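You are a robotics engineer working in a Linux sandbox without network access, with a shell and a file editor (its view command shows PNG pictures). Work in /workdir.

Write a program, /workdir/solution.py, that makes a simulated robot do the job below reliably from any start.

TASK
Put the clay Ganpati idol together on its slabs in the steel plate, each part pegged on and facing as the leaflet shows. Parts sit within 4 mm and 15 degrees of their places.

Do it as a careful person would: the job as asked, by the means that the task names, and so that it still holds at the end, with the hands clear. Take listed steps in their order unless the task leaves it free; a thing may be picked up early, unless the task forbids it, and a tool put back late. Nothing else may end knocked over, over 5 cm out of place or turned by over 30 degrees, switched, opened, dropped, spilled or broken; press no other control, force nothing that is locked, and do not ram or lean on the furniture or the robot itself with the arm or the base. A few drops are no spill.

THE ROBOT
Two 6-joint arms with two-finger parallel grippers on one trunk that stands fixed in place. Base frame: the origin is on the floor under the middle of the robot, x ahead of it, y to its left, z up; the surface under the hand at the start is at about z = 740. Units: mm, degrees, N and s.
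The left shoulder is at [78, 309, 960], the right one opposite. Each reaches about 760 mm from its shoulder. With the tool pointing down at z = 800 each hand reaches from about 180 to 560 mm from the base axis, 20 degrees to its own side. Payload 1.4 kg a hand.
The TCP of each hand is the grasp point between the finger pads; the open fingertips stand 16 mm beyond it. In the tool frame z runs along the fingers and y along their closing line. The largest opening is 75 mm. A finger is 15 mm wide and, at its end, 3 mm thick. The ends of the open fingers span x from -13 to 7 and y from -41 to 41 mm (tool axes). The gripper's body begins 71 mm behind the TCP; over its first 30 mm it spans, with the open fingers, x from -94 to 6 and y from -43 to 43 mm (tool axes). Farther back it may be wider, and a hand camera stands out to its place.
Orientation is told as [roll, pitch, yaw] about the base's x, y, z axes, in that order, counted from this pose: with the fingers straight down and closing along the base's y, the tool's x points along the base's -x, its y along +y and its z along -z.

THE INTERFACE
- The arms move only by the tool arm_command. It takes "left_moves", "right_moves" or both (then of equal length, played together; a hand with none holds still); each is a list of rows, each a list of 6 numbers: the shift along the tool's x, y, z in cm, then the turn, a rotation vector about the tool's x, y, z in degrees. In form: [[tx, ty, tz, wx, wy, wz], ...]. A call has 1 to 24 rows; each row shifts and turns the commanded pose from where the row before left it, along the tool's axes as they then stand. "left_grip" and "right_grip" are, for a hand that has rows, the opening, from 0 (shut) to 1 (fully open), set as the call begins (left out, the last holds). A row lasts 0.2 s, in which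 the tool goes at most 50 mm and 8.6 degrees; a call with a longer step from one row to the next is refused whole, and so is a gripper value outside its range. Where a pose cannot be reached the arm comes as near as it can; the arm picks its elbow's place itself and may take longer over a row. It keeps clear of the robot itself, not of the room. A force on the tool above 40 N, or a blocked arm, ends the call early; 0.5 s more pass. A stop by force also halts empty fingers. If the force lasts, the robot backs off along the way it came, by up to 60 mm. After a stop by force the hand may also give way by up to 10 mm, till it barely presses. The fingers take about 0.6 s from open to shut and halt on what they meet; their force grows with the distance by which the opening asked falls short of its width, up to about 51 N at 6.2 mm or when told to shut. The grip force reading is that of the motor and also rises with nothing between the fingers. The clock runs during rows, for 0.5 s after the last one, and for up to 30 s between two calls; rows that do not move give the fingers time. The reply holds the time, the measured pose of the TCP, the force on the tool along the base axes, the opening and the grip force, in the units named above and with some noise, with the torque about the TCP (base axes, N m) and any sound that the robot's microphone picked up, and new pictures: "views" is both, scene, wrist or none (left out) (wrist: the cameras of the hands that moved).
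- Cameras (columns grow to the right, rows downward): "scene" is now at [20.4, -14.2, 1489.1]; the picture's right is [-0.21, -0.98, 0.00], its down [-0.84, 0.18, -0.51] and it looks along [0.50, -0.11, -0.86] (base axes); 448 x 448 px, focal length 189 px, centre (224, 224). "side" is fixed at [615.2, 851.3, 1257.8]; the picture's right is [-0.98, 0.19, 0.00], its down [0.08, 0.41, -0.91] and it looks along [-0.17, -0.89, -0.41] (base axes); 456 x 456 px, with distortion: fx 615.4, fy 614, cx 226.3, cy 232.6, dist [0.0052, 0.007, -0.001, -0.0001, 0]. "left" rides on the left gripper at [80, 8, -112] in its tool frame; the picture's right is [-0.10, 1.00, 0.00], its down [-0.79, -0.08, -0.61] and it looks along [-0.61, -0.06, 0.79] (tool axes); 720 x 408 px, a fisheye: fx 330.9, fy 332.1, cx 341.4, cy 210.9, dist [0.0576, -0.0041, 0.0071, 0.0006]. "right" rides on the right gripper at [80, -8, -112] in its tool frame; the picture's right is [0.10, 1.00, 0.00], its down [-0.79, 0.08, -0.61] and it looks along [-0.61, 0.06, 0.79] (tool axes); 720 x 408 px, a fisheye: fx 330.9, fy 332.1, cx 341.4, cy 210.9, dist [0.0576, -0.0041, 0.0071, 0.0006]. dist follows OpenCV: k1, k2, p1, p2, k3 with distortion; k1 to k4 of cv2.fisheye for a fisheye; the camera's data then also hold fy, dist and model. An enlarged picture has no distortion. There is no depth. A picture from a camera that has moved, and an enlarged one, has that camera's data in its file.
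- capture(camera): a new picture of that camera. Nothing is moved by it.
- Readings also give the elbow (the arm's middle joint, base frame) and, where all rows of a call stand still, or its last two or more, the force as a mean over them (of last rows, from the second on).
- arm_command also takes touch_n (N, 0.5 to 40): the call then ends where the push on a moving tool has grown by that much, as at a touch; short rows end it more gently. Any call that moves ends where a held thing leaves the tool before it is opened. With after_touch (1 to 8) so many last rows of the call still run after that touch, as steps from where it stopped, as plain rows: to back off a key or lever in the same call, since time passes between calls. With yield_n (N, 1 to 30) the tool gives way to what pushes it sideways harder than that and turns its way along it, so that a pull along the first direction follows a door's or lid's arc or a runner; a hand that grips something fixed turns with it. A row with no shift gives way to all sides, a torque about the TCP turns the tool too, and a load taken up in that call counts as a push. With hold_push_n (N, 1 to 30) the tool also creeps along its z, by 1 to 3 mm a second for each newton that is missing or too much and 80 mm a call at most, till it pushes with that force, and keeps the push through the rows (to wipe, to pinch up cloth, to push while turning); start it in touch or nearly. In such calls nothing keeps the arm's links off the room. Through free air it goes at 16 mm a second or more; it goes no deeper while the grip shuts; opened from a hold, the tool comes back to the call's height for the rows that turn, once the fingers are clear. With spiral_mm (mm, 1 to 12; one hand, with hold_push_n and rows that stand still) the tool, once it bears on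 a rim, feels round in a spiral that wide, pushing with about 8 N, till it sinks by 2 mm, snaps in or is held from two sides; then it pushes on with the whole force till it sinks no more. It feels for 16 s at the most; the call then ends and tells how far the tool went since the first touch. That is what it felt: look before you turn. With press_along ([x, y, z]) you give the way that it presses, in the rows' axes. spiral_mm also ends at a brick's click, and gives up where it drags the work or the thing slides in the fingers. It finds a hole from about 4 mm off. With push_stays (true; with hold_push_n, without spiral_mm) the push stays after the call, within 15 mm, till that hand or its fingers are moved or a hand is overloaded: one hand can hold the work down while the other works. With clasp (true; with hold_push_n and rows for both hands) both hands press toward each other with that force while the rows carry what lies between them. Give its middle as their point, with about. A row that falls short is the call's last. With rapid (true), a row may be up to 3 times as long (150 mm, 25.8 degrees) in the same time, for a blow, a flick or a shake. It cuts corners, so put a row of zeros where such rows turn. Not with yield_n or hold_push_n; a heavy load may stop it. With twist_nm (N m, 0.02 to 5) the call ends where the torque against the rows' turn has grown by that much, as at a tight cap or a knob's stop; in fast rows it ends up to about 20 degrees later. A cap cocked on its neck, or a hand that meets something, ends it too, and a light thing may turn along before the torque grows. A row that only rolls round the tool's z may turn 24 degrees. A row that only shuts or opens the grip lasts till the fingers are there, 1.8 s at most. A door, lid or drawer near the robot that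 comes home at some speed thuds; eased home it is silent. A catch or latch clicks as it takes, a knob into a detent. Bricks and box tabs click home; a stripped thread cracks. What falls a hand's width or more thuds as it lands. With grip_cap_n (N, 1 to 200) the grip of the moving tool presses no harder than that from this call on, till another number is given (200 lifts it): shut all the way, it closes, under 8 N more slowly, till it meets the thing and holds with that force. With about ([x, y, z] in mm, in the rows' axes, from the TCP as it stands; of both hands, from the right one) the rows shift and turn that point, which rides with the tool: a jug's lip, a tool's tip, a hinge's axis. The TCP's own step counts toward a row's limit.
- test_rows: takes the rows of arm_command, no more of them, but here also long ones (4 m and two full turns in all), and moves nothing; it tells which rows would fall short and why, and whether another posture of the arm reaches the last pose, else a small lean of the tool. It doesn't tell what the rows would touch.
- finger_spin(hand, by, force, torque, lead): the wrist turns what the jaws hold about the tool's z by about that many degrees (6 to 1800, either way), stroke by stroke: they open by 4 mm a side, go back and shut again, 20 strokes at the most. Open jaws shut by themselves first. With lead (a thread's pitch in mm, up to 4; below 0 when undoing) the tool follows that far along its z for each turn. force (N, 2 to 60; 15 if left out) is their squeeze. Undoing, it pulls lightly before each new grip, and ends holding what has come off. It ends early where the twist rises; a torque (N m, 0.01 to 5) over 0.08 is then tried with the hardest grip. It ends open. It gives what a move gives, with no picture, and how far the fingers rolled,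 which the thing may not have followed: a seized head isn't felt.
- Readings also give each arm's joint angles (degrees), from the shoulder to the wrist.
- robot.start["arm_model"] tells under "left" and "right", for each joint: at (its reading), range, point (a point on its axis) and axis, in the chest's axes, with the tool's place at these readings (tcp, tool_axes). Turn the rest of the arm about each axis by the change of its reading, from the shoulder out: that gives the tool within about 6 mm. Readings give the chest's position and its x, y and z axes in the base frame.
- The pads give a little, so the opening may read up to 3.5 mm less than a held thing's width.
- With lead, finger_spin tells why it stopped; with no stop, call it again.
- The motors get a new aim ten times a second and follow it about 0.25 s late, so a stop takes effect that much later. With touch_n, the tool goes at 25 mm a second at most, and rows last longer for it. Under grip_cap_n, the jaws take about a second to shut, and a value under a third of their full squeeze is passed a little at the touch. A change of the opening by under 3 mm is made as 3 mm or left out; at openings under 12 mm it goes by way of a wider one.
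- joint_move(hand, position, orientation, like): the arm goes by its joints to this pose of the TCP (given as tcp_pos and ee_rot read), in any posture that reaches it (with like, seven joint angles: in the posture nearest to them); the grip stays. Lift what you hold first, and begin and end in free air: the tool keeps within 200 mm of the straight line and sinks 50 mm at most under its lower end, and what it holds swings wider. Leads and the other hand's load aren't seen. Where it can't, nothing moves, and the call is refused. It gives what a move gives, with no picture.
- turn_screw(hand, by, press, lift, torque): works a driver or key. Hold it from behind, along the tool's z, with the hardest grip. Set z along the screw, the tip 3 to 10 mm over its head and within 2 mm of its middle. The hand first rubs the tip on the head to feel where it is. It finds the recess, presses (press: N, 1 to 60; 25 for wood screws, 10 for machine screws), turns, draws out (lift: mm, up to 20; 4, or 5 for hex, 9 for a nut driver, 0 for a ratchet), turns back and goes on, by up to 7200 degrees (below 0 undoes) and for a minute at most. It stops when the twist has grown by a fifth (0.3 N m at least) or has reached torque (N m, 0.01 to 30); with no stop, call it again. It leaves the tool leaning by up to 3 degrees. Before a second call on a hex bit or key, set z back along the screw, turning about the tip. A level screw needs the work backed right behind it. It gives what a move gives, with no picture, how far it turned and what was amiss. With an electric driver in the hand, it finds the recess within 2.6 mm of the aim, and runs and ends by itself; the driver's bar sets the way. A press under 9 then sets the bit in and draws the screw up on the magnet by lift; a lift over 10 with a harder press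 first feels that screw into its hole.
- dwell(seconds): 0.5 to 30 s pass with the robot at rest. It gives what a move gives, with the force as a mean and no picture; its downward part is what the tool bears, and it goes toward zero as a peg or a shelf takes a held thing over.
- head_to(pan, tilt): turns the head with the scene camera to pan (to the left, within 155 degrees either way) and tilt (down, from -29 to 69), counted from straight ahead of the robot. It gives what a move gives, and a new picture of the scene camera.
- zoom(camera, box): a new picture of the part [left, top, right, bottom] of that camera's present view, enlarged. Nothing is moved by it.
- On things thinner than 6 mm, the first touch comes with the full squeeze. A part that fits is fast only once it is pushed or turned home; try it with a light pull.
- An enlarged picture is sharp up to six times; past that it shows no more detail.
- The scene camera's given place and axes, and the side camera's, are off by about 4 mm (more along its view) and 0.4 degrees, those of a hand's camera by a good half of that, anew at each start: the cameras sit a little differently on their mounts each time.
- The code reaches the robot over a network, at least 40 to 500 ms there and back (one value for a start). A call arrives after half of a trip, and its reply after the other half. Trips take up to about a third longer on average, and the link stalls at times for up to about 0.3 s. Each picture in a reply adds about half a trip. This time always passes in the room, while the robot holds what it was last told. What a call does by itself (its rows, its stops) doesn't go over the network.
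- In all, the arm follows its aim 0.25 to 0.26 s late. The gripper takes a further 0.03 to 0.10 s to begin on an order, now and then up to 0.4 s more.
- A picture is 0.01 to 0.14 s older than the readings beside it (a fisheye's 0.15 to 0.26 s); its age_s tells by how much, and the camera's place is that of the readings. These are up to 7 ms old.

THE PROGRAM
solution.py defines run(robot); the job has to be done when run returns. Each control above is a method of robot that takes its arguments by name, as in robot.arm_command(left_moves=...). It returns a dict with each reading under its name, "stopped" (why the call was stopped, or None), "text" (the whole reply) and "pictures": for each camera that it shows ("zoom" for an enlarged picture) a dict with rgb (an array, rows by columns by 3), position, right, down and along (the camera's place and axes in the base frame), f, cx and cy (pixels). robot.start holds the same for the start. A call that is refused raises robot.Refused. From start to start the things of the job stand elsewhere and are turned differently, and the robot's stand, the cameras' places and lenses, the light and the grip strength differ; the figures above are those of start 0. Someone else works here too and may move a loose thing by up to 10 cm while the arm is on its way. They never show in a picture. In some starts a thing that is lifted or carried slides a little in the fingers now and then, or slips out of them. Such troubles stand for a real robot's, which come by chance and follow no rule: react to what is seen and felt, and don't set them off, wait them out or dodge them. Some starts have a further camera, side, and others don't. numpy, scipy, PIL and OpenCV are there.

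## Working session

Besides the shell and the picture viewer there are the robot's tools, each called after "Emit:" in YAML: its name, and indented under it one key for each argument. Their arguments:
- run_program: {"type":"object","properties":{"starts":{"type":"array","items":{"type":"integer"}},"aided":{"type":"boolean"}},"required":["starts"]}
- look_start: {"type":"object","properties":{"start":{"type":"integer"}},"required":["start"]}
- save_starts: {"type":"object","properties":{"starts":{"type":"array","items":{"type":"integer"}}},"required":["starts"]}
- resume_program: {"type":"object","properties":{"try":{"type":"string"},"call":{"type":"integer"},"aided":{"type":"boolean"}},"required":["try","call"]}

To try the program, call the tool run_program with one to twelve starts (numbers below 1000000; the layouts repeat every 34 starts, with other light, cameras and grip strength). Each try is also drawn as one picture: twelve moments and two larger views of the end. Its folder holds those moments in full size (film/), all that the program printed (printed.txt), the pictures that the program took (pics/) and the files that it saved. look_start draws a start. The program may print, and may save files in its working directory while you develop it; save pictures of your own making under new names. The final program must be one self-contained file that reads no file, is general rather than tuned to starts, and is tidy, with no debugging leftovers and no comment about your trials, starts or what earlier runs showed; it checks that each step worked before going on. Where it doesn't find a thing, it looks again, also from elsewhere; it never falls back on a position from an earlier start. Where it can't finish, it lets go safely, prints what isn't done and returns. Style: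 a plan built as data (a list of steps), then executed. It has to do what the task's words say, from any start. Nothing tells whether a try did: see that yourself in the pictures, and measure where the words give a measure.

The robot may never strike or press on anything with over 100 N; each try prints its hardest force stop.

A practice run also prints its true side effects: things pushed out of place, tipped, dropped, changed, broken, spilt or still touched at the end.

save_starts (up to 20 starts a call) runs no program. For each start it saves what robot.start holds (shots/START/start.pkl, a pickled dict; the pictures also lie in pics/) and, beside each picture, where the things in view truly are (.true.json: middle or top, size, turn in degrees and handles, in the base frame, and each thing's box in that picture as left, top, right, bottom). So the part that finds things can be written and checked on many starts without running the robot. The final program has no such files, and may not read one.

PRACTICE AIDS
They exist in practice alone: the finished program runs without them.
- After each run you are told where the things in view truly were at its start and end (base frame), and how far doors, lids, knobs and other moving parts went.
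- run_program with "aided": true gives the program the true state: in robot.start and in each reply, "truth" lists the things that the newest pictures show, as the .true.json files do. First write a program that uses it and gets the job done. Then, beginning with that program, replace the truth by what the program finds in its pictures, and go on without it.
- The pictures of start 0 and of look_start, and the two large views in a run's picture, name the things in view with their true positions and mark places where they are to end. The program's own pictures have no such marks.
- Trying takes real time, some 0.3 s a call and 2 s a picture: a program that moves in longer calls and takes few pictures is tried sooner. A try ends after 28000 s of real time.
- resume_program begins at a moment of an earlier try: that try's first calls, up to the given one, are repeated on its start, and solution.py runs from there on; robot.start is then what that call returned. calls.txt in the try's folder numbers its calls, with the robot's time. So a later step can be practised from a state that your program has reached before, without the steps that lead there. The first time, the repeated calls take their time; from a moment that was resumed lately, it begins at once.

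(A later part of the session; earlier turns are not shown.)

```bash
cd /workdir && cat src/54_grasps.py src/62_routes.py
```

```text
# ======================================================================== ways to hold a part

STAND_OFF = 50.0
TO_TAKE, TO_LEAVE = 12.0, 7.0
ON_THE_PAD = np.array([[1, 0, 1], [1, 0, 7], [1, 0, 11], [1, 0, 13.5], [5, 0, 12]])
FINGER_CORNERS = np.array([[7, 2, 16, 0], [-4, 2, 16, 0], [7, 22, -55, 0], [-47, 13, -29, 0], [-90, 20, -55, 0.0]])
WRIST_CORES = np.array([[-80, 30, -74, 14], [-80, -30, -74, 14], [-8, 30, -74, 14], [-8, -30, -74, 14], [88, 0, -122, 16],
                        *WRIST_MOTORS])


@functools.cache
def pinches(kind):
    """Pairs of spots on a part's skin that flat pads can squeeze, with the line of each squeeze and its cost."""
    solid = kind.solid
    random = np.random.default_rng(0)
    starts, normals = np.split(random.choice(np.c_[solid.points, solid.normals], 16000), 2, 1)
    lines = normals + random.normal(0, 0.1, normals.shape)
    lines[abs(lines[:, 2]) < 0.12, 2] = 0
    lines = unit(lines)
    ends = starts - 2 * lines
    for _ in range(24):
        ends += solid.distance(ends)[:, None] * lines
    across = bearing(*np.meshgrid(np.arange(0, 180, 6), np.arange(-75, 76, 15))).reshape(-1, 3)
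    upper = starts[starts[:, 2] > starts[:, 2].min() + 5]
    extremes = np.array([upper[[(upper @ line).argmax(), (upper @ line).argmin()]] for line in across])
    skews = np.r_[angle(normals, lines) + angle(solid.slope(ends), -lines), 1.5 * angle(extremes[:, 0] - extremes[:, 1], across)]
    spots, lines = np.r_[np.stack([starts, ends], 1), extremes][skews < 28], np.r_[lines, across][skews < 28]
    skews = skews[skews < 28]
    middles, widths = spots.mean(1), np.einsum('ij,ij->i', spots[:, 0] - spots[:, 1], lines)
    ring = 2.2 * bearing(np.arange(0, 360, 45), 0) @ np.swapaxes(frame(lines, [1, 0.3, 0.2]), 1, 2)
    sharp = solid.distance(spots[:, :, None] + ring[:, None]).max(2)
    weight = solid.low + np.argwhere(solid.grid < 0).mean(0) * solid.step
    lever = abs(np.einsum('ij,ij->i', kind.hole - middles, np.cross(lines, kind.way_in)))
    costs = ((skews / 12) ** 2 + (norm(np.cross(weight - middles, lines)) / (6 + solid.radius / 3)) ** 2
             + (lever / 14) ** 2 + 2 * np.minimum(sharp.max(1), 1) ** 2 + 5 * (widths < 6.5) * (kind is not EAR))
    good = (widths > 4) & (widths < 63) & (sharp.min(1) < 1)
    return spots[good], lines[good], widths[good], costs[good]


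def spread_pinches(kind, up, worst):
    """The best pinch of each neighbourhood; those come first that are level as the part lies or as it will stand."""
    spots, lines, widths, costs = pinches(kind)
    turns, middles = rot(Z, np.arange(kind.alike) * 360 / kind.alike), spots.mean(1)
    ranks = np.where(costs < worst, costs + np.minimum(12 * abs(lines @ np.c_[Z, up]).min(1), 2.5), np.inf)
    while np.isfinite(ranks.min()):
        k = ranks.argmin()
        yield spots[k], lines[k], widths[k], costs[k]
        for R in turns:
            near = norm(middles - R @ middles[k]) < 2 + kind.solid.radius / (4 if abs(lines[k, 2]) > 0.8 or kind is HALO else 8)
            ranks[near & (abs(lines @ R @ lines[k]) > 0.96)] = np.inf


def grasps_of(kind, up, far):
    """Poses of a part in the tool's axes in which the fingers can take it, with the width and the cost of each.

    up is the way up in the part's axes as it lies. For a part that lies far off, they are the ones at a long slant."""
    swing, flip = (a.ravel() for a in np.meshgrid(np.r_[-62:-39:2, 40:63:2] if far else np.arange(0, 360, 12), [0, 180]))
    in_tool = pose((rot(Z, flip) @ rot(Y, swing))[:, None], ON_THE_PAD[2:] if far else ON_THE_PAD).reshape(-1, 4, 4)
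    skin, found = thinned(kind.solid.points, 2500), []
    for spots, line, width, cost in spread_pinches(kind, up, 30 if far else 10):
        if far and abs(line @ up) > 0.4:
            continue
        to_pinch = inv(pose(frame(line, -up if abs(line @ up) < 0.9 else up[[1, 2, 0]])[:, [1, 2, 0]], spots.mean(0)))
        points, (x, _, z) = apply(to_pinch, skin), apply(in_tool @ to_pinch, spots).T
        fits = ((x < 5.5) & (z < 14.5) & (z - x < 18)).all(0)
        edges = (z.max(0) / 10) ** 4 + (np.maximum(x.max(0), 0) / 4.4) ** 4
        fits &= WRIST.solid.distance(apply(in_tool, points[:150])).min(1) > 9
        points = apply(in_tool, points[abs(points[:, 1]) > width / 2 - 1][:300])
        for spare, least in ((3, 0.5), (TO_TAKE, 2.5)):
            fits &= FINGER.solid.distance(mirror(points, Y) - Y * (width + spare) / 2).min(1, initial=9) > least
        found += [(G @ to_pinch, width, cost + edge) for G, edge in zip(in_tool[fits], edges[fits])]
    return found


def alike_poses(kind, T, most=ROUND):
    """The poses (alike, ..., 4, 4) in which a part looks as it does at T."""
    count = min(kind.alike, most)
    return np.array([T @ pose(rot(Z, 360 * k / count)) for k in range(count)])


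def backed(tools, distance):
    return tools @ pose(p=-np.multiply.outer(distance, Z))


def crowding(gaps):
    """What it costs to come so near to something with the fingers."""
    return np.where(gaps > 0.3, 9 / (np.clip(gaps, 0, 8) + 1) - 1, np.inf)


class Visits:
    """What it costs an arm to take or leave a part with its tool at each pose of a table; a column's rows are choices.

    The empty hand comes or goes along its fingers, opened by spare; the loaded one by lift. Costs are first told by
    reach and posture alone; check() adds what the nearness of obstacles costs, which may be undercut by grace."""

    def __init__(self, arm, tools, widths, costs, spare, lift, obstacles, grace=0.0):
        self.arm, self.tools, self.spare, self.lift, self.obstacles = arm, tools, spare, lift, obstacles
        self.widths, self.grace = np.broadcast_to(widths, tools.shape[:2]), grace
        self.cost, self.checked = np.full(tools.shape[:2], np.inf), np.zeros(tools.shape[:2], bool)
        near = (norm(tools[..., :3, 3] - SHOULDER[arm.hand]) < 780) & (tools[..., 2, 3] - 100 * tools[..., 2, 2] > TABLE)
        for cells in np.array_split(np.argwhere(near), 1 + near.sum() // 4000):
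            T = tools[tuple(cells.T)]
            q, margin = arm.solve(np.array([T, shifted(T, lift), backed(T, STAND_OFF)]))
            cells, T, elbow, margin = (a[margin.min(0) > 2.5 - grace] for a in (cells, T, q[0, :, 2], margin.min(0)))
            corners = FINGER_CORNERS + np.multiply.outer(self.widths[tuple(cells.T)] + spare, [[0, 0.5, 0, 0]])
            clear = np.min([clearance(obstacles, carried(T, balls), 1)
                            for balls in (corners, corners * [1, -1, 1, 1], WRIST_CORES)], 0) > 0.9 - grace
            posture = 9 / np.maximum(margin, 1) + (angle(T[:, :3, 2], -Z) / 60) ** 2 + 3 * T[:, 2, 1] ** 2
            self.cost[tuple(cells.T)] = np.where(clear, posture + (np.maximum(70 - elbow, 0) / 20) ** 2, np.inf)
        self.cost += costs

    def check(self, rows, columns):
        new = ~self.checked[rows, columns] & np.isfinite(self.cost[rows, columns])
        self.checked[rows, columns] = True
        rows, columns = rows[new], columns[new]
        for spare, back, lift in ((1, 0, 0), (0, 0, 0), (1, 18, 0), (0, 0, 0.4), (1, STAND_OFF, 0), (0, 0, 1)):
            q = self.arm.solve(shifted(backed(self.tools[rows, columns], back), lift * self.lift))[0]
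            gaps = self.arm.leeway(q, self.widths[rows, columns] + spare * self.spare, self.obstacles)
            self.cost[rows, columns] += np.where(self.arm.allowed(q), crowding(gaps + self.grace) / 4, np.inf)
            clear = np.isfinite(self.cost[rows, columns])
            rows, columns = rows[clear], columns[clear]

    def best(self, column):
        return self.tools[self.cost[:, column].argmin(), column]


def cheapest(visits, count=1, costs=0.0):
    """The columns that cost least for all visits together, and their costs."""
    for _ in range(40):
        total = costs + sum(visit.cost.min(0) for visit in visits)
        order = np.argsort(total)[:np.isfinite(total).sum()]
        known = np.all([visit.checked[visit.cost[:, order].argmin(0), order] for visit in visits], 0)
        if known[:count].all():
            break
        for visit in visits:
            rows = np.argsort(visit.cost[:, order[~known][:32]], 0)[:1 + 32 // (~known).sum()]
            visit.check(rows.ravel(), np.resize(order[~known][:32], rows.size))
    return order[known][:count], total[order[known][:count]]


def varied(visits, grasps, costs, count):
    """The cheapest of the grasps for a visit, leaving out those that are much like a cheaper one; and their costs."""
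    costs, chosen, totals = costs.copy(), [], []
    places = inv(grasps)[:, :3, 3]
    while len(chosen) < count and len((batch := cheapest([visits], 30, costs))[0]):
        for k, total in zip(*batch):
            if np.isfinite(costs[k]):
                chosen, totals = chosen + [k], totals + [total]
                costs[(np.einsum('ijk,jk', grasps[:, :3, :3], grasps[k, :3, :3]) > 2.9) & (norm(places - places[k]) < 10)] = np.inf
    return np.array(chosen, int), np.array(totals)

# ======================================================================== how a part gets to its place

LIFT = 45 * Z
EASY = 7.0


@dataclass
class Route:
    """What to do with a part held in one of some grasps: 'seat' it, 'rest' it or 'pass' it on, with the tool at a pose.

    To pass it, the other hand takes it in the grasp given by onward, at a width."""
    cost: float
    grasp: int
    action: str
    tool: np.ndarray
    onward: np.ndarray = None
    width: float = 0.0


class Planner:
    """Weighs the ways to bring a piece to the seat of a step: at once, by way of the table, or from hand to hand.

    detour is what a change of grasp costs. With keep_off, the piece is only to be put aside, clear of those bodies."""

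    def __init__(self, arms, room, step, piece, detour, keep_off=None):
        self.arms, self.room, self.piece, self.kind, self.keep_off = arms, room, piece, step.kind, keep_off
        self.step, self.lift = step, LIFT[2] * room.way_out(piece)
        self.lying, self.obstacles, self.detour, self.finals = piece.T, room.obstacles(piece), detour, {}
        grasps = grasps_of(step.kind, piece.T[2, :3], False)
        if min(norm((piece.centre - shoulder)[:2]) for shoulder in SHOULDER.values()) > 570:
            grasps += grasps_of(step.kind, piece.T[2, :3], True)
        self.grasps, self.widths, self.costs = map(np.array, zip(*grasps))
        self.seats = alike_poses(step.kind, room.seat(step))[:, None]
        self.way_out = -(step.length + 25) * room.seat(step)[:3, :3] @ step.kind.way_in
        self.placings = {arm: self.visits(arm, self.seats, TO_LEAVE, self.way_out, self.obstacles) for arm in arms}

    def visits(self, arm, poses, spare, lift, obstacles):
        return Visits(arm, poses @ inv(self.grasps), self.widths, 0, spare, lift, obstacles)

    def picks(self, arm, obstacles):
        return self.visits(arm, alike_poses(self.kind, self.piece.T)[:, None], TO_TAKE, self.lift, obstacles)

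    def final_grasps(self, arm):
        if arm not in self.finals:
            self.finals[arm] = varied(self.placings[arm], self.grasps, self.costs, 70)
        return self.finals[arm]

    def first_grasp(self):
        """The arm that is to take the piece where it lies, the piece's pose in its tool and the width there, or None."""
        picks = {arm: self.picks(arm, self.obstacles) for arm in self.arms}
        options = [(cost, arm, grasp) for arm in self.arms if self.keep_off is None
                   for grasp, cost in zip(*cheapest([picks[arm], self.placings[arm]], 1, self.costs))]
        log('direct', [(round(cost, 1), arm.hand) for cost, arm, _ in options])  # dev
        if min((cost for cost, _, _ in options), default=np.inf) > EASY + self.detour:
            for arm in self.arms:
                chosen, costs = varied(picks[arm], self.grasps, self.costs, 70)
                routes = self.detours(arm, self.grasps[chosen], self.widths[chosen], costs) if len(chosen) else []
                options += [(route.cost, arm, chosen[route.grasp]) for route in routes]
                log('detours', arm.hand, len(chosen), [(round(route.cost, 1), route.action) for route in routes])  # dev
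        if options:
            _, arm, grasp = min(options, key=lambda option: option[0])
            return arm, inv(picks[arm].best(grasp)) @ self.piece.T, self.widths[grasp]
        return None

    def hindrance(self):
        """The loose part that keeps the hands from this piece, and the bodies of the arm that would take it; or None."""
        near = [other for other in self.room.loose if 0 < norm(other.centre - self.piece.centre) < 280]
        for arm in self.arms:
            picks = self.picks(arm, self.room.obstacles(self.piece, *near))
            options = []
            for grasp, cost in zip(*cheapest([picks], 20, self.costs)):
                q = arm.solve(backed(picks.best(grasp), np.array([0, 18, STAND_OFF])))[0]
                blocking = [other for other in near if arm.leeway(q, self.widths[grasp] + TO_TAKE, [other]).min() < 1]
                if blocking:
                    options.append((cost + 10 * len(blocking), blocking[0], arm.obstacles(picks.best(grasp))))
            if options:
                return min(options, key=lambda option: option[0])[1:]
        return None

    def onward(self, arm):
        """The best route for the piece as the arm holds it."""
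        G, width = arm.load.T[None], np.array([arm.gap + 1.5])
        turning = np.minimum(angle(self.seats[..., :3, 1], self.seats[0, 0, :3, 1]) / 4, 5) * (self.kind is BELLY)
        placing = Visits(arm, self.seats @ inv(G), width, turning, TO_LEAVE, self.way_out, self.obstacles, 1.5)
        routes = [Route(cost, 0, 'seat', placing.best(0)) for cost in cheapest([placing])[1] if self.keep_off is None]
        if not routes or routes[0].cost > EASY + self.detour:
            routes += self.detours(arm, G, width, np.zeros(1), 1.5)
        log('onward', [(round(route.cost, 1), route.action) for route in routes])  # dev
        return min(routes, key=lambda route: route.cost, default=None)

    def detours(self, arm, grasps, widths, costs, grace=0.0):
        routes = list(self.by_table(arm, grasps, widths, costs, grace))
        return routes + list(self.by_hand(arm, grasps, widths, costs, grace) if self.keep_off is None else [])

    def rests(self):
        """Poses in which the piece can be left at the free spots: upright, or as it lay."""
        solid, boards, yaws = self.kind.solid, self.room.boards, rot(Z, np.arange(0, 360, 30))
        axes = [] if self.kind is TRUNK else list(yaws[:max(12 // self.kind.alike, 1)])
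        if self.lying[2, 2] < 0.75 or self.kind is TRUNK:
            axes += list(yaws @ self.lying[:3, :3])
        rests = np.reshape([set_down(self.kind, pose(R, spot - R @ solid.centre), boards)
                            for spot in self.room.free_spots(self.piece, self.keep_off or []) for R in axes], (-1, 4, 4))
        balls = carried(rests, balls_round(solid, 6))
        standing = [*self.room.furniture, self.room.rim, *self.room.pieces(self.piece), *(self.keep_off or [])]
        return rests[(clearance(standing, balls) > 8) & (np.ptp(level_at(boards, balls[..., :3]), axis=1) == 0)]

    def by_table(self, arm, grasps, widths, costs, grace):
        """Routes to a rest from which an arm can seat the piece, and at a high cost one to any rest."""
        def visits(arm, grasps, widths, costs, turns):
            tools = turns[:, None] @ inv(grasps)[:, None]
            return Visits(arm, tools.reshape(-1, len(rests), 4, 4), np.tile(widths, len(turns))[:, None],
                          np.tile(costs, len(turns))[:, None], TO_TAKE, LIFT, self.obstacles, grace)

        rests = self.rests()
        if len(rests):
            upright, turns = rests[:, 2, 2] > 0.99, alike_poses(self.kind, rests, 12)
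            leave = visits(arm, grasps, widths, costs, np.where(upright[:, None, None], turns, rests))
            base = self.detour + 6.0 * (upright & (self.kind in (EAR, HALO)))
            options = [cheapest([leave], 1, base + 30 + abs(rests[:, 1, 3]) / 50)]
            for taker in self.arms:
                chosen, onward = (a[:240 // (2 + len(turns))] for a in self.final_grasps(taker))
                if len(chosen):
                    options.append(cheapest([leave, visits(taker, self.grasps[chosen], self.widths[chosen], onward, turns)],
                                            1, base))
            for columns, totals in options:
                for k, cost in zip(columns, totals):
                    yield Route(cost, leave.cost[:, k].argmin() % len(grasps), 'rest', leave.best(k))

    def by_hand(self, giver, grasps, widths, costs, grace):
        chosen, onward = self.final_grasps(giver.other)
        others, other_widths = self.grasps[chosen], self.widths[chosen]
        total = self.detour + 2 + costs[:, None] + onward
        total[angle(grasps[:, None, 2, :3], others[:, 2, :3]) < 70] = np.inf
        taker = np.concatenate([carried(inv(others), balls) for balls in
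                                (finger_balls(other_widths), finger_balls(other_widths + TO_TAKE), wrist_balls(False))], 1)
        for row, G, width in zip(total, grasps, widths):
            apart = np.flatnonzero(np.isfinite(row))
            gaps = clearance(hand_bodies(inv(G), width) + hand_bodies(inv(G), width + TO_TAKE)[1:], taker[apart], 10)
            row[apart] += crowding(gaps - 2 + grace)
        for _ in range(12):
            if not np.isfinite(total).any():
                break
            i, j = np.unravel_index(total.argmin(), total.shape)
            for cost, tool in self.meetings(giver, grasps[i], others[j]):
                yield Route(total[i, j] + cost, i, 'pass', tool, others[j], other_widths[j])
                return
            total[np.outer(angle(grasps[:, 2, :3], grasps[i, 2, :3]) < 20, angle(others[:, 2, :3], others[j, 2, :3]) < 20)] = np.inf

    def meetings(self, giver, grasp, other):
        """Poses of the giver's tool at which the other hand can take the piece, with their costs; the best first."""
        places = RANDOM.uniform((self.room.base[0, 3] - 140, -200, 850), (520, 220, 960), (5000, 3))
        poses = pose(Rotation.random(len(places), RANDOM).as_matrix(), places)
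        tools = {giver: poses @ inv(grasp), giver.other: poses @ inv(other)}
        margin = np.min([arm.solve(backed(T, back))[1] for arm, T in tools.items() for back in (0, STAND_OFF)], 0)
        costs = 12 / np.maximum(margin, 1) + self.room.in_plate(places, 20) + (places[:, 2] - 850) / 200
        for k in np.argsort(costs + 100 * (margin < 6))[:min((margin >= 6).sum(), 25)]:
            postures = {arm: arm.solve(backed(T[k], np.array([0, STAND_OFF])))[0] for arm, T in tools.items()}
            if all(arm.allowed(q).all() and arm.leeway(q, 50, self.obstacles + arm.other.obstacles(tools[arm.other][k])[:1],
                                                       False).min() > 8 for arm, q in postures.items()):
                yield costs[k], tools[giver][k]
```

```bash
cd /workdir && cat src/60_arm.py src/70_moving.py
```

```text
# ======================================================================== driving one arm

STILL = [0.0] * 6
FRICTION = np.array([0.19, 0.4, 0.26, 0.22, 0.25, 0.25])
PARKED = np.array([100, -10, 105, 75, 0, 0.0])


def stations_along(poses, mm):
    """Poses, a row apart, that lead through the given ones at so many mm a row, easing in and out."""
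    poses = np.array(poses)
    steps = inv(poses[:-1]) @ poses[1:]
    way = np.cumsum(np.r_[0, np.maximum(norm(steps[:, :3, 3]) / mm, norm(rotvec(steps[:, :3, :3])) / min(7.8, mm / 4))])
    for count in itertools.count(1):
        speeds = np.minimum(0.4 * np.minimum(np.arange(count) + 1, count - np.arange(count)), 1)
        if speeds.sum() >= way[-1]:
            places = np.interp(np.cumsum(speeds[:-1]) / speeds.sum() * way[-1], way, np.arange(len(poses)))
            return [*(between(poses[int(at)], poses[int(at) + 1], at % 1) for at in places), poses[-1]]


def rows_to(aim, stations):
    """The rows that lead from an aim through stations, rounded as the robot takes them, and the aim they end at."""
    rows = []
    for station in stations:
        step = inv(aim) @ station
        rows.append(np.round(np.r_[step[:3, 3] / 10, rotvec(step[:3, :3])], 2))
        aim = aim @ pose(turn(rows[-1][3:]), 10 * rows[-1][:3])
    return [row.tolist() for row in rows], aim


class Arm:
    """One arm, moved in true joint angles and true poses.

    aim is the pose that its motors were last told, load the piece that it holds, told in the tool's axes."""

    def __init__(self, robot, hand):
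        self.robot, self.hand = robot, hand
        self.lens = View.of(robot.start['pictures'][hand])
        self.aim, self.aim_known = read_pose(robot.start, hand), False
        self.model = ArmModel(hand, inv(self.aim) @ self.lens.T)
        self.other, self.load, self.barred = None, None, np.zeros((0, 6))
        self.note(robot.start)

    def note(self, reply):
        self.reply, self.motors = reply, ik(self.hand, read_pose(reply, self.hand))[0]
        self.gap = reply[self.hand + '_finger_gap']
        self.force = np.array(reply.get(self.hand + '_mean force', reply[self.hand + '_ft_force']))
        return reply

    @property
    def lag(self):
        return ik(self.hand, self.aim)[0] - self.motors

    @property
    def posture(self):
        return self.motors + sag(self.hand, self.motors) + backlash(self.lag)

    @property
    def q(self):
        return self.posture + self.model.zeros

    @property
    def tool(self):
        return self.model.tool(self.q)

    @property
    def held(self):
        return Piece(self.load.kind, self.tool @ self.load.T)

    def solve(self, T):
        """True joint angles for tool poses, and their margin from the limits and from postures that were refused."""
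        q, margin = self.model.solve(T)
        return q, np.minimum(margin, norm(q[..., None, :] - self.barred).min(-1, initial=100) - 8)

    def leeway(self, q, gap, obstacles, fine=True, load=None):
        """How far the fingers and a load keep from obstacles; gaps count the less the farther up the arm they lie."""
        links, fingers = self.model.links(q), finger_balls(gap, fine)
        if load:
            fingers = np.r_[fingers, carried(load.T, balls_round(load.solid, load.radius / 40 if fine else 6))]
        return np.min([clearance(obstacles, carried(links[6], fingers), ROOMY),
                       clearance(obstacles, carried(links[6], wrist_balls(fine)), 2 * ROOMY + 5) / 2 - 2.2,
                       clearance(obstacles, link_balls(links), 3 * ROOMY + 6) / 3 - 2], 0)

    def allowed(self, q):
        """Whether the hand keeps off the robot's body and its own upper arm."""
        links = self.model.links(q)
        hand = carried(links[6], np.r_[finger_balls(60, False), wrist_balls(False)])
        upper_arm = limb(apply(inv(links[1]), hand[..., :3]), (0, 0, 0, 38), (0, 0, 264, 38))
        return (np.minimum(robot_body(hand[..., :3]), upper_arm) > hand[..., 3]).all(-1)

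    def obstacles(self, T=None):
        """What the other arm has to keep clear of, as this one stands or with its tool at T; the load comes last."""
        links = self.model.links(self.q if T is None else self.model.solve(T)[0])
        return [Balls(np.r_[link_balls(links), carried(links[6], WRIST_MOTORS)] + [0, 0, 0, 20]),
                *hand_bodies(links[6], self.gap),
                *([Piece(self.load.kind, links[6] @ self.load.T)] if self.load else [])]

    def call(self, rows, grip=None, **options):
        if grip is not None:
            options[self.hand + '_grip'] = float(np.clip(grip / 75, 0, 1))
        return self.note(self.robot.arm_command(**{self.hand + '_moves': rows}, **options))

    def wait(self, rows=3, **options):
        return self.call([STILL] * rows, **options)

    def recover_aim(self):
        """After a stop the robot keeps an aim of its own; telling it the pose that it has makes the aim known."""
        if not self.aim_known:
            reply = self.wait(1)
            try:
                self.note(self.robot.joint_move(hand=self.hand, position=reply[self.hand + '_tcp_pos'],
                                                orientation=reply[self.hand + '_ee_rot']))
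            except self.robot.Refused:
                return
            self.aim, self.aim_known = read_pose(reply, self.hand), True

    def send(self, aims, mm=40, test=False):
        """Leads the motors' aim through the poses; a stop on the way is a trouble."""
        stations = stations_along([self.aim, *aims], mm)
        for first in range(0, len(stations), 24):
            rows, aim = rows_to(self.aim, stations[first:first + 24])
            if test:
                self.test(rows, stations[first:first + 24])
            reply = self.call(rows)
            if reply['stopped'] or 'out of reach' in reply['text']:
                self.aim, self.aim_known = fk(self.hand, self.motors), False
                if reply['stopped']:
                    self.wait(6, grip=0 if self.load else None)
                    raise Upset(f'the {self.hand} arm {reply["stopped"]}')
                raise OutOfReach(f'the {self.hand} arm fell short')
            self.aim = aim

    def test(self, rows, stations):
        """Raises OutOfReach, and bars that posture from now on, if one of the rows would fall short."""
        text = self.robot.test_rows(**{self.hand + '_moves': rows})['text']
        if 'every row is in reach' not in text:
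            number = re.search(r'row (\d+)', text)
            motors = ik(self.hand, stations[min(int(number[1]), len(rows)) - 1 if number else -1])[0]
            self.barred = np.r_[self.barred, [motors + sag(self.hand, motors) + self.model.zeros]]
            raise OutOfReach(f'the {self.hand} arm cannot go that way')

    def follow(self, path, mm):
        """Goes through true joint angles (n, 6)."""
        self.send(fk(self.hand, self.model.motors(np.asarray(path))), mm, test=True)

    def steer(self, T, mm=14, since=None, bias=0.0):
        """A straight step to a true pose. The aim leads each joint that is to move by what its friction takes."""
        q = self.model.solve(T)[0]
        lead = FRICTION * np.tanh(3 * (q - (self.q if since is None else since)) / FRICTION)
        self.send([fk(self.hand, self.model.motors(q) + lead + bias)], mm)

    def creep(self, goal, way, step, within=np.inf, guided=0.0, give=3.5):
        """Goes along a line to a goal in short steps, till it trails by give; tells how far short of it the tool is.

        It gets within so many mm of the line before the goal, or before a last stretch on which something guides it."""
        def on_line(short):
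            return shifted(goal, -short * way)

        told, bias, waits = (goal - self.tool)[:3, 3] @ way, np.zeros(6), 0
        for count in range(60):
            off = (goal - self.tool)[:3, 3]
            left, aside = off @ way, norm(np.cross(off, way))
            keep('creep', left, aside, left - told, self.force)  # dev
            free = left > guided - 1 or not guided
            linger = free and left < guided + 1 and aside > within and waits < 5
            if left - told > give:
                self.steer(shifted(self.tool, 0.5 * way), 2, self.model.solve(shifted(self.tool, 0.5 * way))[0])
                break
            if left < 0.7 and not linger:
                break
            if count and free:
                bias += 0.2 * (self.model.solve(on_line(left))[0] - self.q)
            since = None if free else self.model.solve(on_line(told))[0]
            waits += linger
            told -= 0 if linger else min(step, left - guided if left > guided + 1 else left)
            self.steer(on_line(told), max(step / 2, 1), since, bias)
        return left

    def settle(self):
        """Waits till the arm is at rest."""
        for _ in range(4):
            before = self.tool
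            self.wait(2)
            if norm((self.tool - before)[:3, 3]) < 0.6:
                break

    def look(self, centre, radius, scale=None):
        """An enlarged picture of a ball round a point, at so many pixels a mm if that is given."""
        view = enlarge(self.robot, self.hand, self.lens.at(self.tool @ self.model.mount), centre, radius)
        self.motors = ik(self.hand, view.T @ inv(self.model.nominal_mount))[0]
        view = view.at(self.tool @ self.model.mount)
        view.hand = self.hand
        view.hidden_by = hand_bodies(self.tool, self.gap)[1:] + hand_bodies(self.other.tool, self.other.gap)
        return view.facing(centre, radius, scale) if scale else view


def enlarge(robot, camera, lens, centre, radius):
    height, width = lens.rgb.shape[:2]
    uv = lens.project(centre)
    half = int(np.clip(radius * lens.scale(centre), width / 12, height / 2))
    left, top = (int(np.clip(middle - half, 0, size - 2 * half)) for middle, size in zip(uv, (width, height)))
    return View.of(robot.zoom(camera=camera, box=[left, top, left + 2 * half, top + 2 * half])['pictures']['zoom'])
# ======================================================================== moving both arms about the room

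OVERHEAD = TABLE + 75
OPEN = 75.0


def lowest(tools, load=None):
    """The height of the lowest point of a hand and its load."""
    balls = np.r_[finger_balls(OPEN, False), wrist_balls(False)]
    if load:
        balls = np.r_[balls, carried(load.T, balls_round(load.solid, 6))]
    return (tools[..., 2, :3] @ balls[:, :3].T - balls[:, 3]).min(-1) + tools[..., 2, 3]


class Rig:
    """Both arms and their ways through the room. doubt is by how much the room and the hands may yet be off."""

    def __init__(self, robot):
        self.robot, self.arms, self.doubt = robot, [Arm(robot, hand) for hand in HANDS], 0
        self.arms[0].other, self.arms[1].other = self.arms[::-1]
        self.room = Room(pose(p=(470, 0, TABLE)), [], [Box.standing((650, 0), (1000, 3000), 0, TABLE + 175)])

    def obstacles(self, arm):
        return [Padded(thing, self.doubt) for thing in self.room.obstacles() + arm.other.obstacles()]

    def way(self, arm, goal):
        """The corners of a way to joint angles. Only near its ends may it come low or close to things."""
        def free(q):
            links = arm.model.links(q)
            same, margin = arm.solve(links[6])
            apart = links[6][:, None, :3, 3] - tools[:, :3, 3]
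            near_end = norm((q[:, None] - ends) * EFFORT).min(1) < 6
            good = (norm(same - q) < 1) & (near_end | (margin > least_margin) & arm.allowed(q))
            good &= norm((links[4][:, :3, 3] - SHOULDER[arm.hand])[:, :2]) > 90
            good &= lowest(links[6], arm.load) > np.minimum((lows + 0.6 * norm(apart[..., :2])).min(1), OVERHEAD)
            if arm.load:
                good &= near_end | self.room.on_table(links[6][:, :3, 3])
            need, doubtful = np.minimum((gaps + 0.15 * norm(apart)).min(1), 9), np.flatnonzero(good)
            for fine in (False, True):
                doubtful = doubtful[arm.leeway(q[doubtful], arm.gap, obstacles, fine, arm.load) < need[doubtful]]
            good[doubtful] = False
            return good

        obstacles, ends = self.obstacles(arm), np.array([arm.q, goal])
        tools = arm.model.tool(ends)
        gaps, lows = arm.leeway(ends, arm.gap, obstacles, True, arm.load) - 0.3, lowest(tools, arm.load) - 3
        least_margin = min(2.5, arm.solve(tools)[1].min() - 0.2)
        raised = [arm.solve(np.array([shifted(backed(tool, back), up * Z) for back, up in
                                      ((0, 50), (50, 0), (0, 140), (50, 50), (110, 60), (50, 140))])) for tool in tools]
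        return find_path(*ends, free, [q[margin > 3] for q, margin in raised])

    def travel(self, arm, goal, opening=None, right_of_way=True):
        """Takes an arm to joint angles, with its fingers no wider on the way than they are to be there."""
        if opening is not None and opening < arm.gap - 2:
            arm.wait(1, grip=opening)
        for _ in range(4):
            arm.recover_aim()
            corners = self.way(arm, goal)
            if corners is None:
                if not (right_of_way and self.step_aside(arm.other)):
                    break
                continue
            try:
                for start, end in zip(corners, corners[1:]):
                    arm.follow(joint_line(start, end), 30 if arm.load else 42)
            except OutOfReach:
                continue
            if opening is not None and opening > arm.gap + 2:
                arm.wait(1, grip=opening)
            return
        arm.barred = np.r_[arm.barred, [goal]]
        raise OutOfReach(f'the {arm.hand} arm finds no way')

    def step_aside(self, arm):
        """Parks an arm if it is empty and not parked yet; tells whether it did."""
        if arm.load or abs(arm.q[0]) > 90:
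            return False
        self.travel(arm, PARKED * [SIDE[arm.hand], 1, 1, 1, 1, 1], right_of_way=False)
        return True

    def stand_off(self, arm, tool, piece, gap):
        """How far behind a pose the fingers are clear of the piece that they hold there, as far as there is room."""
        deepest = apply(inv(tool) @ piece.T, piece.solid.points)[:, 2].min()
        backs = np.linspace(STAND_OFF, max(30 - deepest, STAND_OFF), 5)
        q, margin = arm.solve(backed(tool, backs[1:]))
        good = (margin > 2) & arm.allowed(q) & (arm.leeway(q, gap, self.room.obstacles(piece)) > 2)
        return backs[np.argmin(np.r_[good, False])]

    def approach(self, arm, tool, away, opening=None):
        """Brings a tool to a shift away from a pose, with the other arm out of the way from there on."""
        q = arm.solve(np.array([shifted(tool, away), tool, backed(tool, STAND_OFF)]))[0]
        if arm.leeway(q, OPEN, arm.other.obstacles(), False, arm.load).min() < ROOMY - 1:
            self.step_aside(arm.other)
        self.travel(arm, q[0], opening)

    def vantages(self, arm, points, ranges, elevations, dislike, unseen=(), keep_off=(), floor=OVERHEAD):
        """Joint angles from which an arm's camera has points in sight, the best first. Unseen pieces hide nothing."""
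        count = 8000
        ways = bearing(RANDOM.uniform(0, 360, count), RANDOM.uniform(*elevations, count))
        distances = RANDOM.uniform(*ranges, count)
        eyes = points.mean(0) + ways * distances[:, None]
        axes = frame(-ways, RANDOM.normal(size=ways.shape)) @ rot(X, -RANDOM.uniform(10, 18, count))
        tools = pose(axes, eyes) @ inv(arm.model.mount)
        q, margin = arm.solve(tools)
        costs = dislike(ways, q) + distances / 100 + norm((q - arm.q) * EFFORT) / 80
        good = np.flatnonzero(margin > 4)
        good = good[lowest(tools[good]) > floor]
        good = good[np.argsort(costs[good])[:500]]
        good = good[arm.allowed(q[good]) & (arm.leeway(q[good], OPEN, [*self.obstacles(arm), *keep_off], False) > 8)][:150]
        sights = points[:, None] + (eyes[good, None] - points)[:, :, None] * np.geomspace(0.03, 0.9, 20)[:, None]
        hiding = [*self.room.furniture, *self.room.pieces(*unseen), *arm.other.obstacles()[:4], *keep_off]
        hidden = clearance(hiding, np.pad(sights, [(0, 0)] * 3 + [(0, 1)]), 2) < 0.5
        return q[good[np.argsort(costs[good] + 8 * hidden.mean(1))]]

    def visit(self, arm, postures):
        """Takes an arm to the first of some postures that it can get to, and lets it come to rest."""
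        for q in postures[:4]:
            try:
                self.travel(arm, q, OPEN)
            except OutOfReach:
                continue
            arm.settle()
            return
        raise OutOfReach(f'the {arm.hand} camera cannot get there')
```

```bash
cd /workdir && cat src/74_handling.py src/75_seating.py src/76_job.py
```

```text
# ======================================================================== taking, leaving and passing parts

GRIP = 20
PINCH = np.array([1.0, 0, 6])


class Handler:
    """Takes parts and lets them go."""

    def __init__(self, rig, scout):
        self.rig, self.scout = rig, scout

    @property
    def room(self):
        return self.rig.room

    def sight(self, arm, piece, views, reach):
        """Fits a piece anew to a picture from where the arm stands; the earlier views tell how deep it lies in that."""
        arm.settle()
        views = close_ups(piece, [*views, arm.look(piece.centre, 1.15 * piece.radius + 22)])
        drift = loosely(np.eye(4), piece.centre, 0.5, reach / 2.5)
        chain = (*drift, *loosely(piece.T, piece.centre, 2, 1))
        shots = [Shot(view, () if view is views[-1] else (*drift, *loosely(view.T, piece.centre, 0, 0.7)),
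                      {piece: (piece.solid, chain)}, self.room.pieces(piece)) for view in views]
        slide(shots[-1:], drift[1], reach)
        fit(shots)
        share = agreement(shots[-1:], piece)[0]
        log('sighted', round(share, 2), (end_of(chain) - piece.T)[:3, 3], rotvec((end_of(chain) @ inv(piece.T))[:3, :3]))  # dev
        keep('sight', shots)  # dev
        if share < 0.45:
            raise Trouble('it is not where it was seen')
        piece.T = end_of(chain)
        return [shot.view for shot in shots]

    def grasp(self, arm, piece, grasp, width, views):
        """Shuts the fingers on a piece, so that it lies at grasp in the tool's axes."""
        goal, opening = piece.T @ inv(grasp), width + TO_TAKE
        self.rig.approach(arm, goal, -self.rig.stand_off(arm, goal, piece, opening) * goal[:3, 2], opening)
        start = arm.tool
        try:
            for back, step, reach in ((18, 11, 7), (0, 5, 3)):
                views = self.sight(arm, piece, views, reach)
                goal = piece.T @ inv(grasp)
                if arm.creep(backed(goal, back), goal[:3, 2], step, 1.0 + back / 10, give=5) > 3.5:
                    raise Trouble('the fingers met something on their way')
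            arm.wait(3, grip=0, grip_cap_n=GRIP)
            arm.wait(2)
            log('gripped', round(width, 1), arm.gap, arm.reply[arm.hand + '_finger_force'], (arm.tool - goal)[:3, 3])  # dev
            if not max(width - 9, 1.5) < arm.gap < width + 6:
                arm.wait(1, grip=opening)
                raise Trouble('the fingers did not close on it as they should')
        except Trouble:
            self.withdraw(arm, -arm.tool[:3, 2], (arm.tool - start)[:3, 3] @ arm.tool[:3, 2])
            raise
        arm.load = Piece(piece.kind, inv(arm.tool) @ piece.T)
        arm.load.T[1, 3] = grasp[1, 3]

    def withdraw(self, arm, way, distance, careful=14):
        """Moves the tool straight off, gently at first."""
        tool = arm.tool
        for _ in range(2):
            arm.recover_aim()
            try:
                arm.creep(shifted(tool, min(careful, distance) * way), way, 3.5, give=8)
                if distance > careful:
                    arm.steer(shifted(tool, distance * way))
                return
            except OutOfReach:
                self.rig.step_aside(arm.other)

    def pick(self, arm, piece, grasp, width, views):
        way = self.room.way_out(piece)
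        if views[-1].hand != arm.hand:
            views = self.sight_from_afar(arm, piece, views)
        self.grasp(arm, piece, grasp, width, views)
        self.room.loose.remove(piece)
        pegged = piece.kind is HALO or self.room.in_plate(piece.centre)
        self.withdraw(arm, way, LIFT[2], 18 if pegged else 8)
        self.see_load(arm)

    def sight_from_afar(self, arm, piece, views):
        """Brings a piece that the other arm's camera has seen into this arm's reckoning."""
        self.scout.take_vantage(arm, piece.centre, [piece], views)
        return self.sight(arm, piece, views, 12)

    def see_load(self, arm):
        """Finds how the load lies between the fingers; tells by how many mm it has slid."""
        arm.settle()
        if arm.gap < 1.5:
            raise Trouble('it has slipped out of the fingers')
        load, tool, fits = arm.load, arm.tool, []
        view = close_ups(arm.held, [arm.look(arm.held.centre, 1.15 * load.radius + 22)])[0]
        for swing in (0, 14, -14, 30, -30, 50, -50, 75, -75):
            swung = pose(rot(Y, swing), PINCH) @ shifted(load.T, -PINCH)
            chain = (tool, *loosely(swung, PINCH, (4, 9, 4), (3, 1, 3)))
            shots = [Shot(view, (), {load: (load.solid, chain)})]
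            slide(shots, chain[2], (7, 0, 7))
            fit(shots, (4, 3, 2, 1.3, 0.9))
            found, length = agreement(shots, load)
            share = found * min(length / 40, 1)
            fits.append((share - 0.14 * bool(swing) - abs(swing) / 600, share, inv(tool) @ end_of(chain), shots))
            if fits[-1][0] > 0.76:
                break
        _, share, T, shots = max(fits, key=lambda entry: entry[0])
        log('load', len(fits), round(share, 2), (T - load.T)[:3, 3], rotvec((T @ inv(load.T))[:3, :3]), arm.gap)  # dev
        keep('load', shots)  # dev
        if share < 0.4:
            return 0.0
        slid = norm(apply(T, load.solid.points) - apply(load.T, load.solid.points)).mean()
        load.T, load.share = T, share
        return slid

    def release(self, arm):
        """Opens the fingers as wide as suits what stands round them; gives the piece as they leave it."""
        piece, openings = arm.held, np.clip(arm.gap + 1.5 + np.array([TO_LEAVE, 10, 14, 19]), 12.5, OPEN)
        q = arm.solve(backed(arm.tool, np.array([0, 6, 14, 24, 36])))[0]
        obstacles = [piece, *self.room.obstacles(), *arm.other.obstacles()[1:4]]
        gaps = [np.minimum(arm.leeway(q, opening, obstacles), 5).sum() for opening in openings]
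        arm.load, piece.share, piece.sure = None, 0.9, True
        arm.wait(2, grip=openings[np.argmax(gaps)])
        return piece

    def back_off(self, arm, piece):
        self.withdraw(arm, -arm.tool[:3, 2], self.rig.stand_off(arm, arm.tool, piece, arm.gap))

    def put_down(self, arm, tool):
        rest = tool @ arm.load.T
        self.rig.approach(arm, tool, LIFT)
        self.see_load(arm)
        tool = rest @ inv(arm.load.T)
        arm.steer(shifted(tool, 14 * Z))
        left = arm.creep(shifted(tool, -4 * Z), -Z, 2.5, guided=8)
        log('put down', left - 4)  # dev
        if left > 14:
            self.withdraw(arm, Z, LIFT[2] - left)
            raise Trouble('something lies where it was to rest')
        piece = self.release(arm)
        piece.T = set_down(piece.kind, piece.T, self.room.levels)
        self.room.loose.append(piece)
        self.back_off(arm, piece)

    def hand_over(self, giver, tool, grasp, width):
        taker = giver.other
        self.rig.step_aside(taker)
        self.rig.travel(giver, giver.solve(tool)[0])
        self.see_load(giver)
        piece = giver.held
        views = self.sight_from_afar(taker, piece, [giver.look(piece.centre, 1.15 * piece.radius + 22)])
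        self.grasp(taker, piece, grasp, width, views)
        self.back_off(giver, self.release(giver))
        self.see_load(taker)
# ======================================================================== putting a part on its peg

SEARCH = [(0, 0), (0, 0), (1.7, 0), (-1.7, 0), (0, 1.7), (0, -1.7)]


class Seating:
    """Puts the part that an arm holds on the peg of a step, while the other arm's camera watches.

    While it is wary, it stops at pictures that leave a doubt."""

    def __init__(self, handler, step, arm, tool, wary):
        self.wary = wary
        self.handler, self.rig, self.room, self.step, self.arm = handler, handler.rig, handler.room, step, arm
        seats = alike_poses(step.kind, self.room.seat(step))
        self.turn = inv(seats[0]) @ min(seats, key=lambda seat: norm((seat - tool @ arm.load.T)[:3, 0]))

    @property
    def seat(self):
        return self.room.seat(self.step) @ self.turn

    @property
    def foot(self):
        return apply(self.seat, self.step.kind.hole)

    @property
    def out(self):
        return -self.seat[:3, :3] @ self.step.kind.way_in

    def tool(self, height=0.0):
        """The tool's pose with the part at a height over its seat."""
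        return shifted(self.seat @ inv(self.arm.load.T), height * self.out)

    def misfit(self):
        """How far the held part's hole lies over its peg's foot and beside the peg, and by how much the part is turned."""
        T = self.arm.held.T
        off = apply(T, self.step.kind.hole) - self.foot
        return off @ self.out, norm(np.cross(off, self.out)), norm(rotvec((T @ inv(self.seat))[:3, :3]))

    def carry_out(self):
        arm, handler, name, clear = self.arm, self.handler, self.step.name, self.step.length + 25
        self.rig.approach(arm, self.tool(), clear * self.out)
        if handler.see_load(arm) > 3.5 and self.wary:
            raise Trouble('it has slid in the fingers')
        self.post_watcher()
        self.observe(8)
        arm.steer(self.tool(clear))
        try:
            if not any(self.lower(frame(self.out, X) @ [*offset, 0]) for offset in SEARCH):
                raise Upset('it does not go onto its peg')
        except Trouble:
            if arm.gap > 1.5:
                handler.withdraw(arm, self.out, clear - self.misfit()[0])
            raise
        self.room.seated[name] = piece = handler.release(arm)
        handler.back_off(arm, piece)
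        piece.share = self.observe(3)
        self.room.level()

    def post_watcher(self):
        """Brings the other camera to see the peg along the fingers' closing line, which their own camera can't."""
        def dislike(ways, _):
            return 5 * (1 - (ways @ tool[:3, 1]) ** 2) + 2 * (ways @ self.out) ** 2

        arm, tool = self.arm, self.tool()
        width, heights = (28, (20, 50)) if self.step.kind is HALO else (7, (5, self.step.length + 5))
        ring = width * bearing(np.arange(0, 360, 90), 0) @ frame(self.out, tool[:3, 1]).T
        points = np.concatenate([self.foot + height * self.out + ring for height in heights])
        holder = [*arm.obstacles(tool)[:4], *arm.obstacles(backed(tool, 1.4 * STAND_OFF))[:4]]
        self.rig.visit(arm.other, self.rig.vantages(arm.other, points, (190, 380), (6, 60), dislike,
                                                    keep_off=holder, floor=TABLE + 45))

    def observe(self, reach):
        """Fits the idol and the part to a picture from each hand; gives the part's share."""
        arm, name = self.arm, self.step.name
        arm.settle()
        part = arm.held if arm.load else self.room.seated[name]
        centre = (self.foot + part.centre) / 2
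        radius = max(norm(part.centre - centre) + part.radius + 8, 72)
        views = [hand.look(centre, radius, 2.6 if radius < 90 else 2) for hand in (arm, arm.other)]
        shares = self.handler.scout.fit_idol(views, self.foot, reach, [name], arm if arm.load else None)
        log('shares', shares['load' if arm.load else name][0], shares[self.step.on][0],  # dev
            np.array(self.misfit() if arm.load else self.room.astray(self.step, self.room.seated[name])))  # dev
        if arm.load and self.wary and is_gone(*shares[self.step.on]):
            raise Upset(f'the {self.step.on} cannot be made out')
        return shares['load' if arm.load else name][0]

    def lower(self, offset):
        """One try to slide the part onto its peg; tells whether it went home."""
        arm, length = self.arm, self.step.length
        above = self.misfit()[0] > length + 7
        arm.creep(self.tool(length + 7), -self.out if above else self.out, 6 if above else 3, 1.5, give=8)
        if self.observe(3) < 0.35 and self.wary:
            raise Trouble('it does not lie in the fingers as it did')
        left = arm.creep(shifted(self.tool(-1), offset), -self.out, 2.2, 0.7, length + 2.5)
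        log('lowered', left - 1)  # dev
        self.observe(3)
        height, beside, _ = self.misfit()
        return height < 3 and beside < 5
# ======================================================================== the job

PATIENCE = 8
TIME_LIMIT = 14000
ALLOWED = 4.0, 15.0


class Job:
    """Works through the plan, and takes up again what has come undone."""

    def __init__(self, robot):
        self.rig = Rig(robot)
        self.scout = Scout(self.rig)
        self.handler = Handler(self.rig, self.scout)
        self.planner, self.upset = None, False
        self.setbacks, self.picks, self.seatings = Counter(), Counter(), Counter()

    @property
    def room(self):
        return self.rig.room

    @property
    def holder(self):
        return next((arm for arm in self.rig.arms if arm.load), None)

    def prepare(self):
        """Finds the things and calibrates the arms; tells whether that worked."""
        for _ in range(3):
            with self.caught('getting ready'):
                self.scout.survey()
                self.scout.calibrate()
                return True
        return False

    def next_step(self):
        """The first step still to do whose peg is there, as long as patience and time last."""
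        seated, in_time = self.room.seated, max(arm.reply['t'] for arm in self.rig.arms) < TIME_LIMIT
        return next((step for step in PLAN if step.name not in seated and step.on in seated
                     and self.setbacks[step.name] < PATIENCE and in_time), None)

    def assemble(self):
        """Carries out the steps, and sets down a part that is left in a hand."""
        self.setbacks.clear()
        while step := self.next_step():
            keep('state', self, step)  # dev
            with self.caught(step.name):
                self.advance(step)
        for _ in range(4):
            with self.caught('putting it back'):
                if self.holder:
                    self.move_on(None)

    @contextlib.contextmanager
    def caught(self, name):
        """Counts a trouble against a step, and brings the arms into a known state."""
        try:
            yield
        except (Trouble, self.rig.robot.Refused) as trouble:
            print(f'{name}: {trouble}')
            log('TROUBLE', name, trouble)  # dev
            self.setbacks[name] += PATIENCE if isinstance(trouble, Lost) else 1
            self.upset |= isinstance(trouble, Upset)
            for arm in self.rig.arms:
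                arm.recover_aim()
                arm.wait(1)
                if arm.load and arm.gap < 1.5:
                    self.room.loose.append(Piece(arm.load.kind, set_down(arm.load.kind, arm.held.T, self.room.levels)))
                    self.upset |= bool(self.room.in_plate(arm.held.centre, 60))
                    arm.load = None

    def advance(self, step):
        """Takes the step's part one stage further on its way to its seat."""
        self.setbacks[step.name] += 0.3
        if self.upset:
            self.upset = False
            self.audit(list(self.room.seated))
        elif self.holder:
            self.move_on(step)
        else:
            self.fetch(step)

    def fetch(self, step):
        """Takes the step's part, or else a part that keeps the hands from it."""
        piece, views = self.scout.find(step.kind, self.room.seat(step)[:3, 3])
        if self.sits(step, piece):
            self.room.loose.remove(piece)
            self.room.seated[step.name] = piece
            return
        self.picks[step.name] += 1
        planner = Planner(self.rig.arms, self.room, step, piece, 2.0 * self.picks[step.name])
        choice = planner.first_grasp()
        if not choice and (hindrance := planner.hindrance()):
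            piece, views = self.scout.find(hindrance[0].kind, hindrance[0].centre)
            its_step = next(other for other in PLAN if other.kind is piece.kind)
            planner = Planner(self.rig.arms, self.room, its_step, piece, planner.detour, hindrance[1])
            choice = planner.first_grasp()
        if not choice:
            raise Trouble('there is no way to take it')
        arm, grasp, width = choice
        log('PICK', piece.kind.shape.__name__, arm.hand, round(width), round(angle((piece.T @ inv(grasp))[:3, 2], -Z)))  # dev
        self.planner = planner
        self.handler.pick(arm, piece, grasp, width, views)

    def move_on(self, step):
        """Seats the held part, passes it to the other hand, or sets it down."""
        arm, planner = self.holder, self.planner
        if planner.step is not step and planner.keep_off is None:
            planner.keep_off = []
        route = planner.onward(arm) or Route(0, 0, 'rest', planner.lying @ inv(arm.load.T))
        if route.action == 'rest':
            self.handler.put_down(arm, route.tool)
        elif route.action == 'pass':
            self.handler.hand_over(arm, route.tool, route.onward, route.width)
        else:
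            Seating(self.handler, step, arm, route.tool, self.setbacks[step.name] < 4).carry_out()
            self.seatings[step.name] += 1
            for arm in self.rig.arms:
                arm.barred = arm.barred[:0]
            piece = self.room.seated[step.name]
            if piece.share < 0.5 or not self.sits(step, piece):
                self.audit([step.name], strict=True)

    def sits(self, step, piece, strict=True):
        """Whether a piece is at the step's place; if strict, well within what is allowed at its first two seatings."""
        bears = any(other.on == step.name for other in PLAN)
        bounds = (2.6 if bears else 3.2, 11) if strict and self.seatings[step.name] < 3 else ALLOWED
        return np.less(self.room.astray(step, piece), bounds).all()

    def audit(self, names, strict=False):
        """Looks at the idol closely; of the named parts, those count as loose again that are gone or sit askew."""
        seated, shares = self.room.seated, self.scout.review(names)
        log('AUDIT', *(f'{step.name} {shares[step.name][0]:.2f} {np.array(self.room.astray(step, seated[step.name]))};'  # dev
                       for step in PLAN if step.name in names))  # dev
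        for step in PLAN:
            if step.name in seated and (step.name in names or step.on not in seated):
                piece, gone = seated[step.name], is_gone(*shares[step.name]) or step.on not in seated
                laden = any(other.on == step.name and other.name in seated for other in PLAN)
                piece.share = shares[step.name][0]
                if gone or not (laden or self.sits(step, piece, strict)):
                    print(f'{step.name}: it does not sit as it should')
                    log('TROUBLE', step.name, 'unseated', gone)  # dev
                    piece.sure = not gone
                    self.room.loose.append(seated.pop(step.name))

    def undone(self):
        seated = self.room.seated
        return [step.name for step in PLAN if step.name not in seated or not self.sits(step, seated[step.name], False)]


def run(robot):
    job = Job(robot)
    if job.prepare():
        for _ in range(3):
            job.assemble()
            with job.caught('checking the idol'):
                job.audit(list(job.room.seated))
                if len(job.room.seated) > len(PLAN):
                    break
    for arm in job.rig.arms:
        with job.caught('taking the hands away'):
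            job.rig.step_aside(arm)
    print('Not done: ' + ', '.join(job.undone()) if job.undone() else 'The idol is put together.')
```

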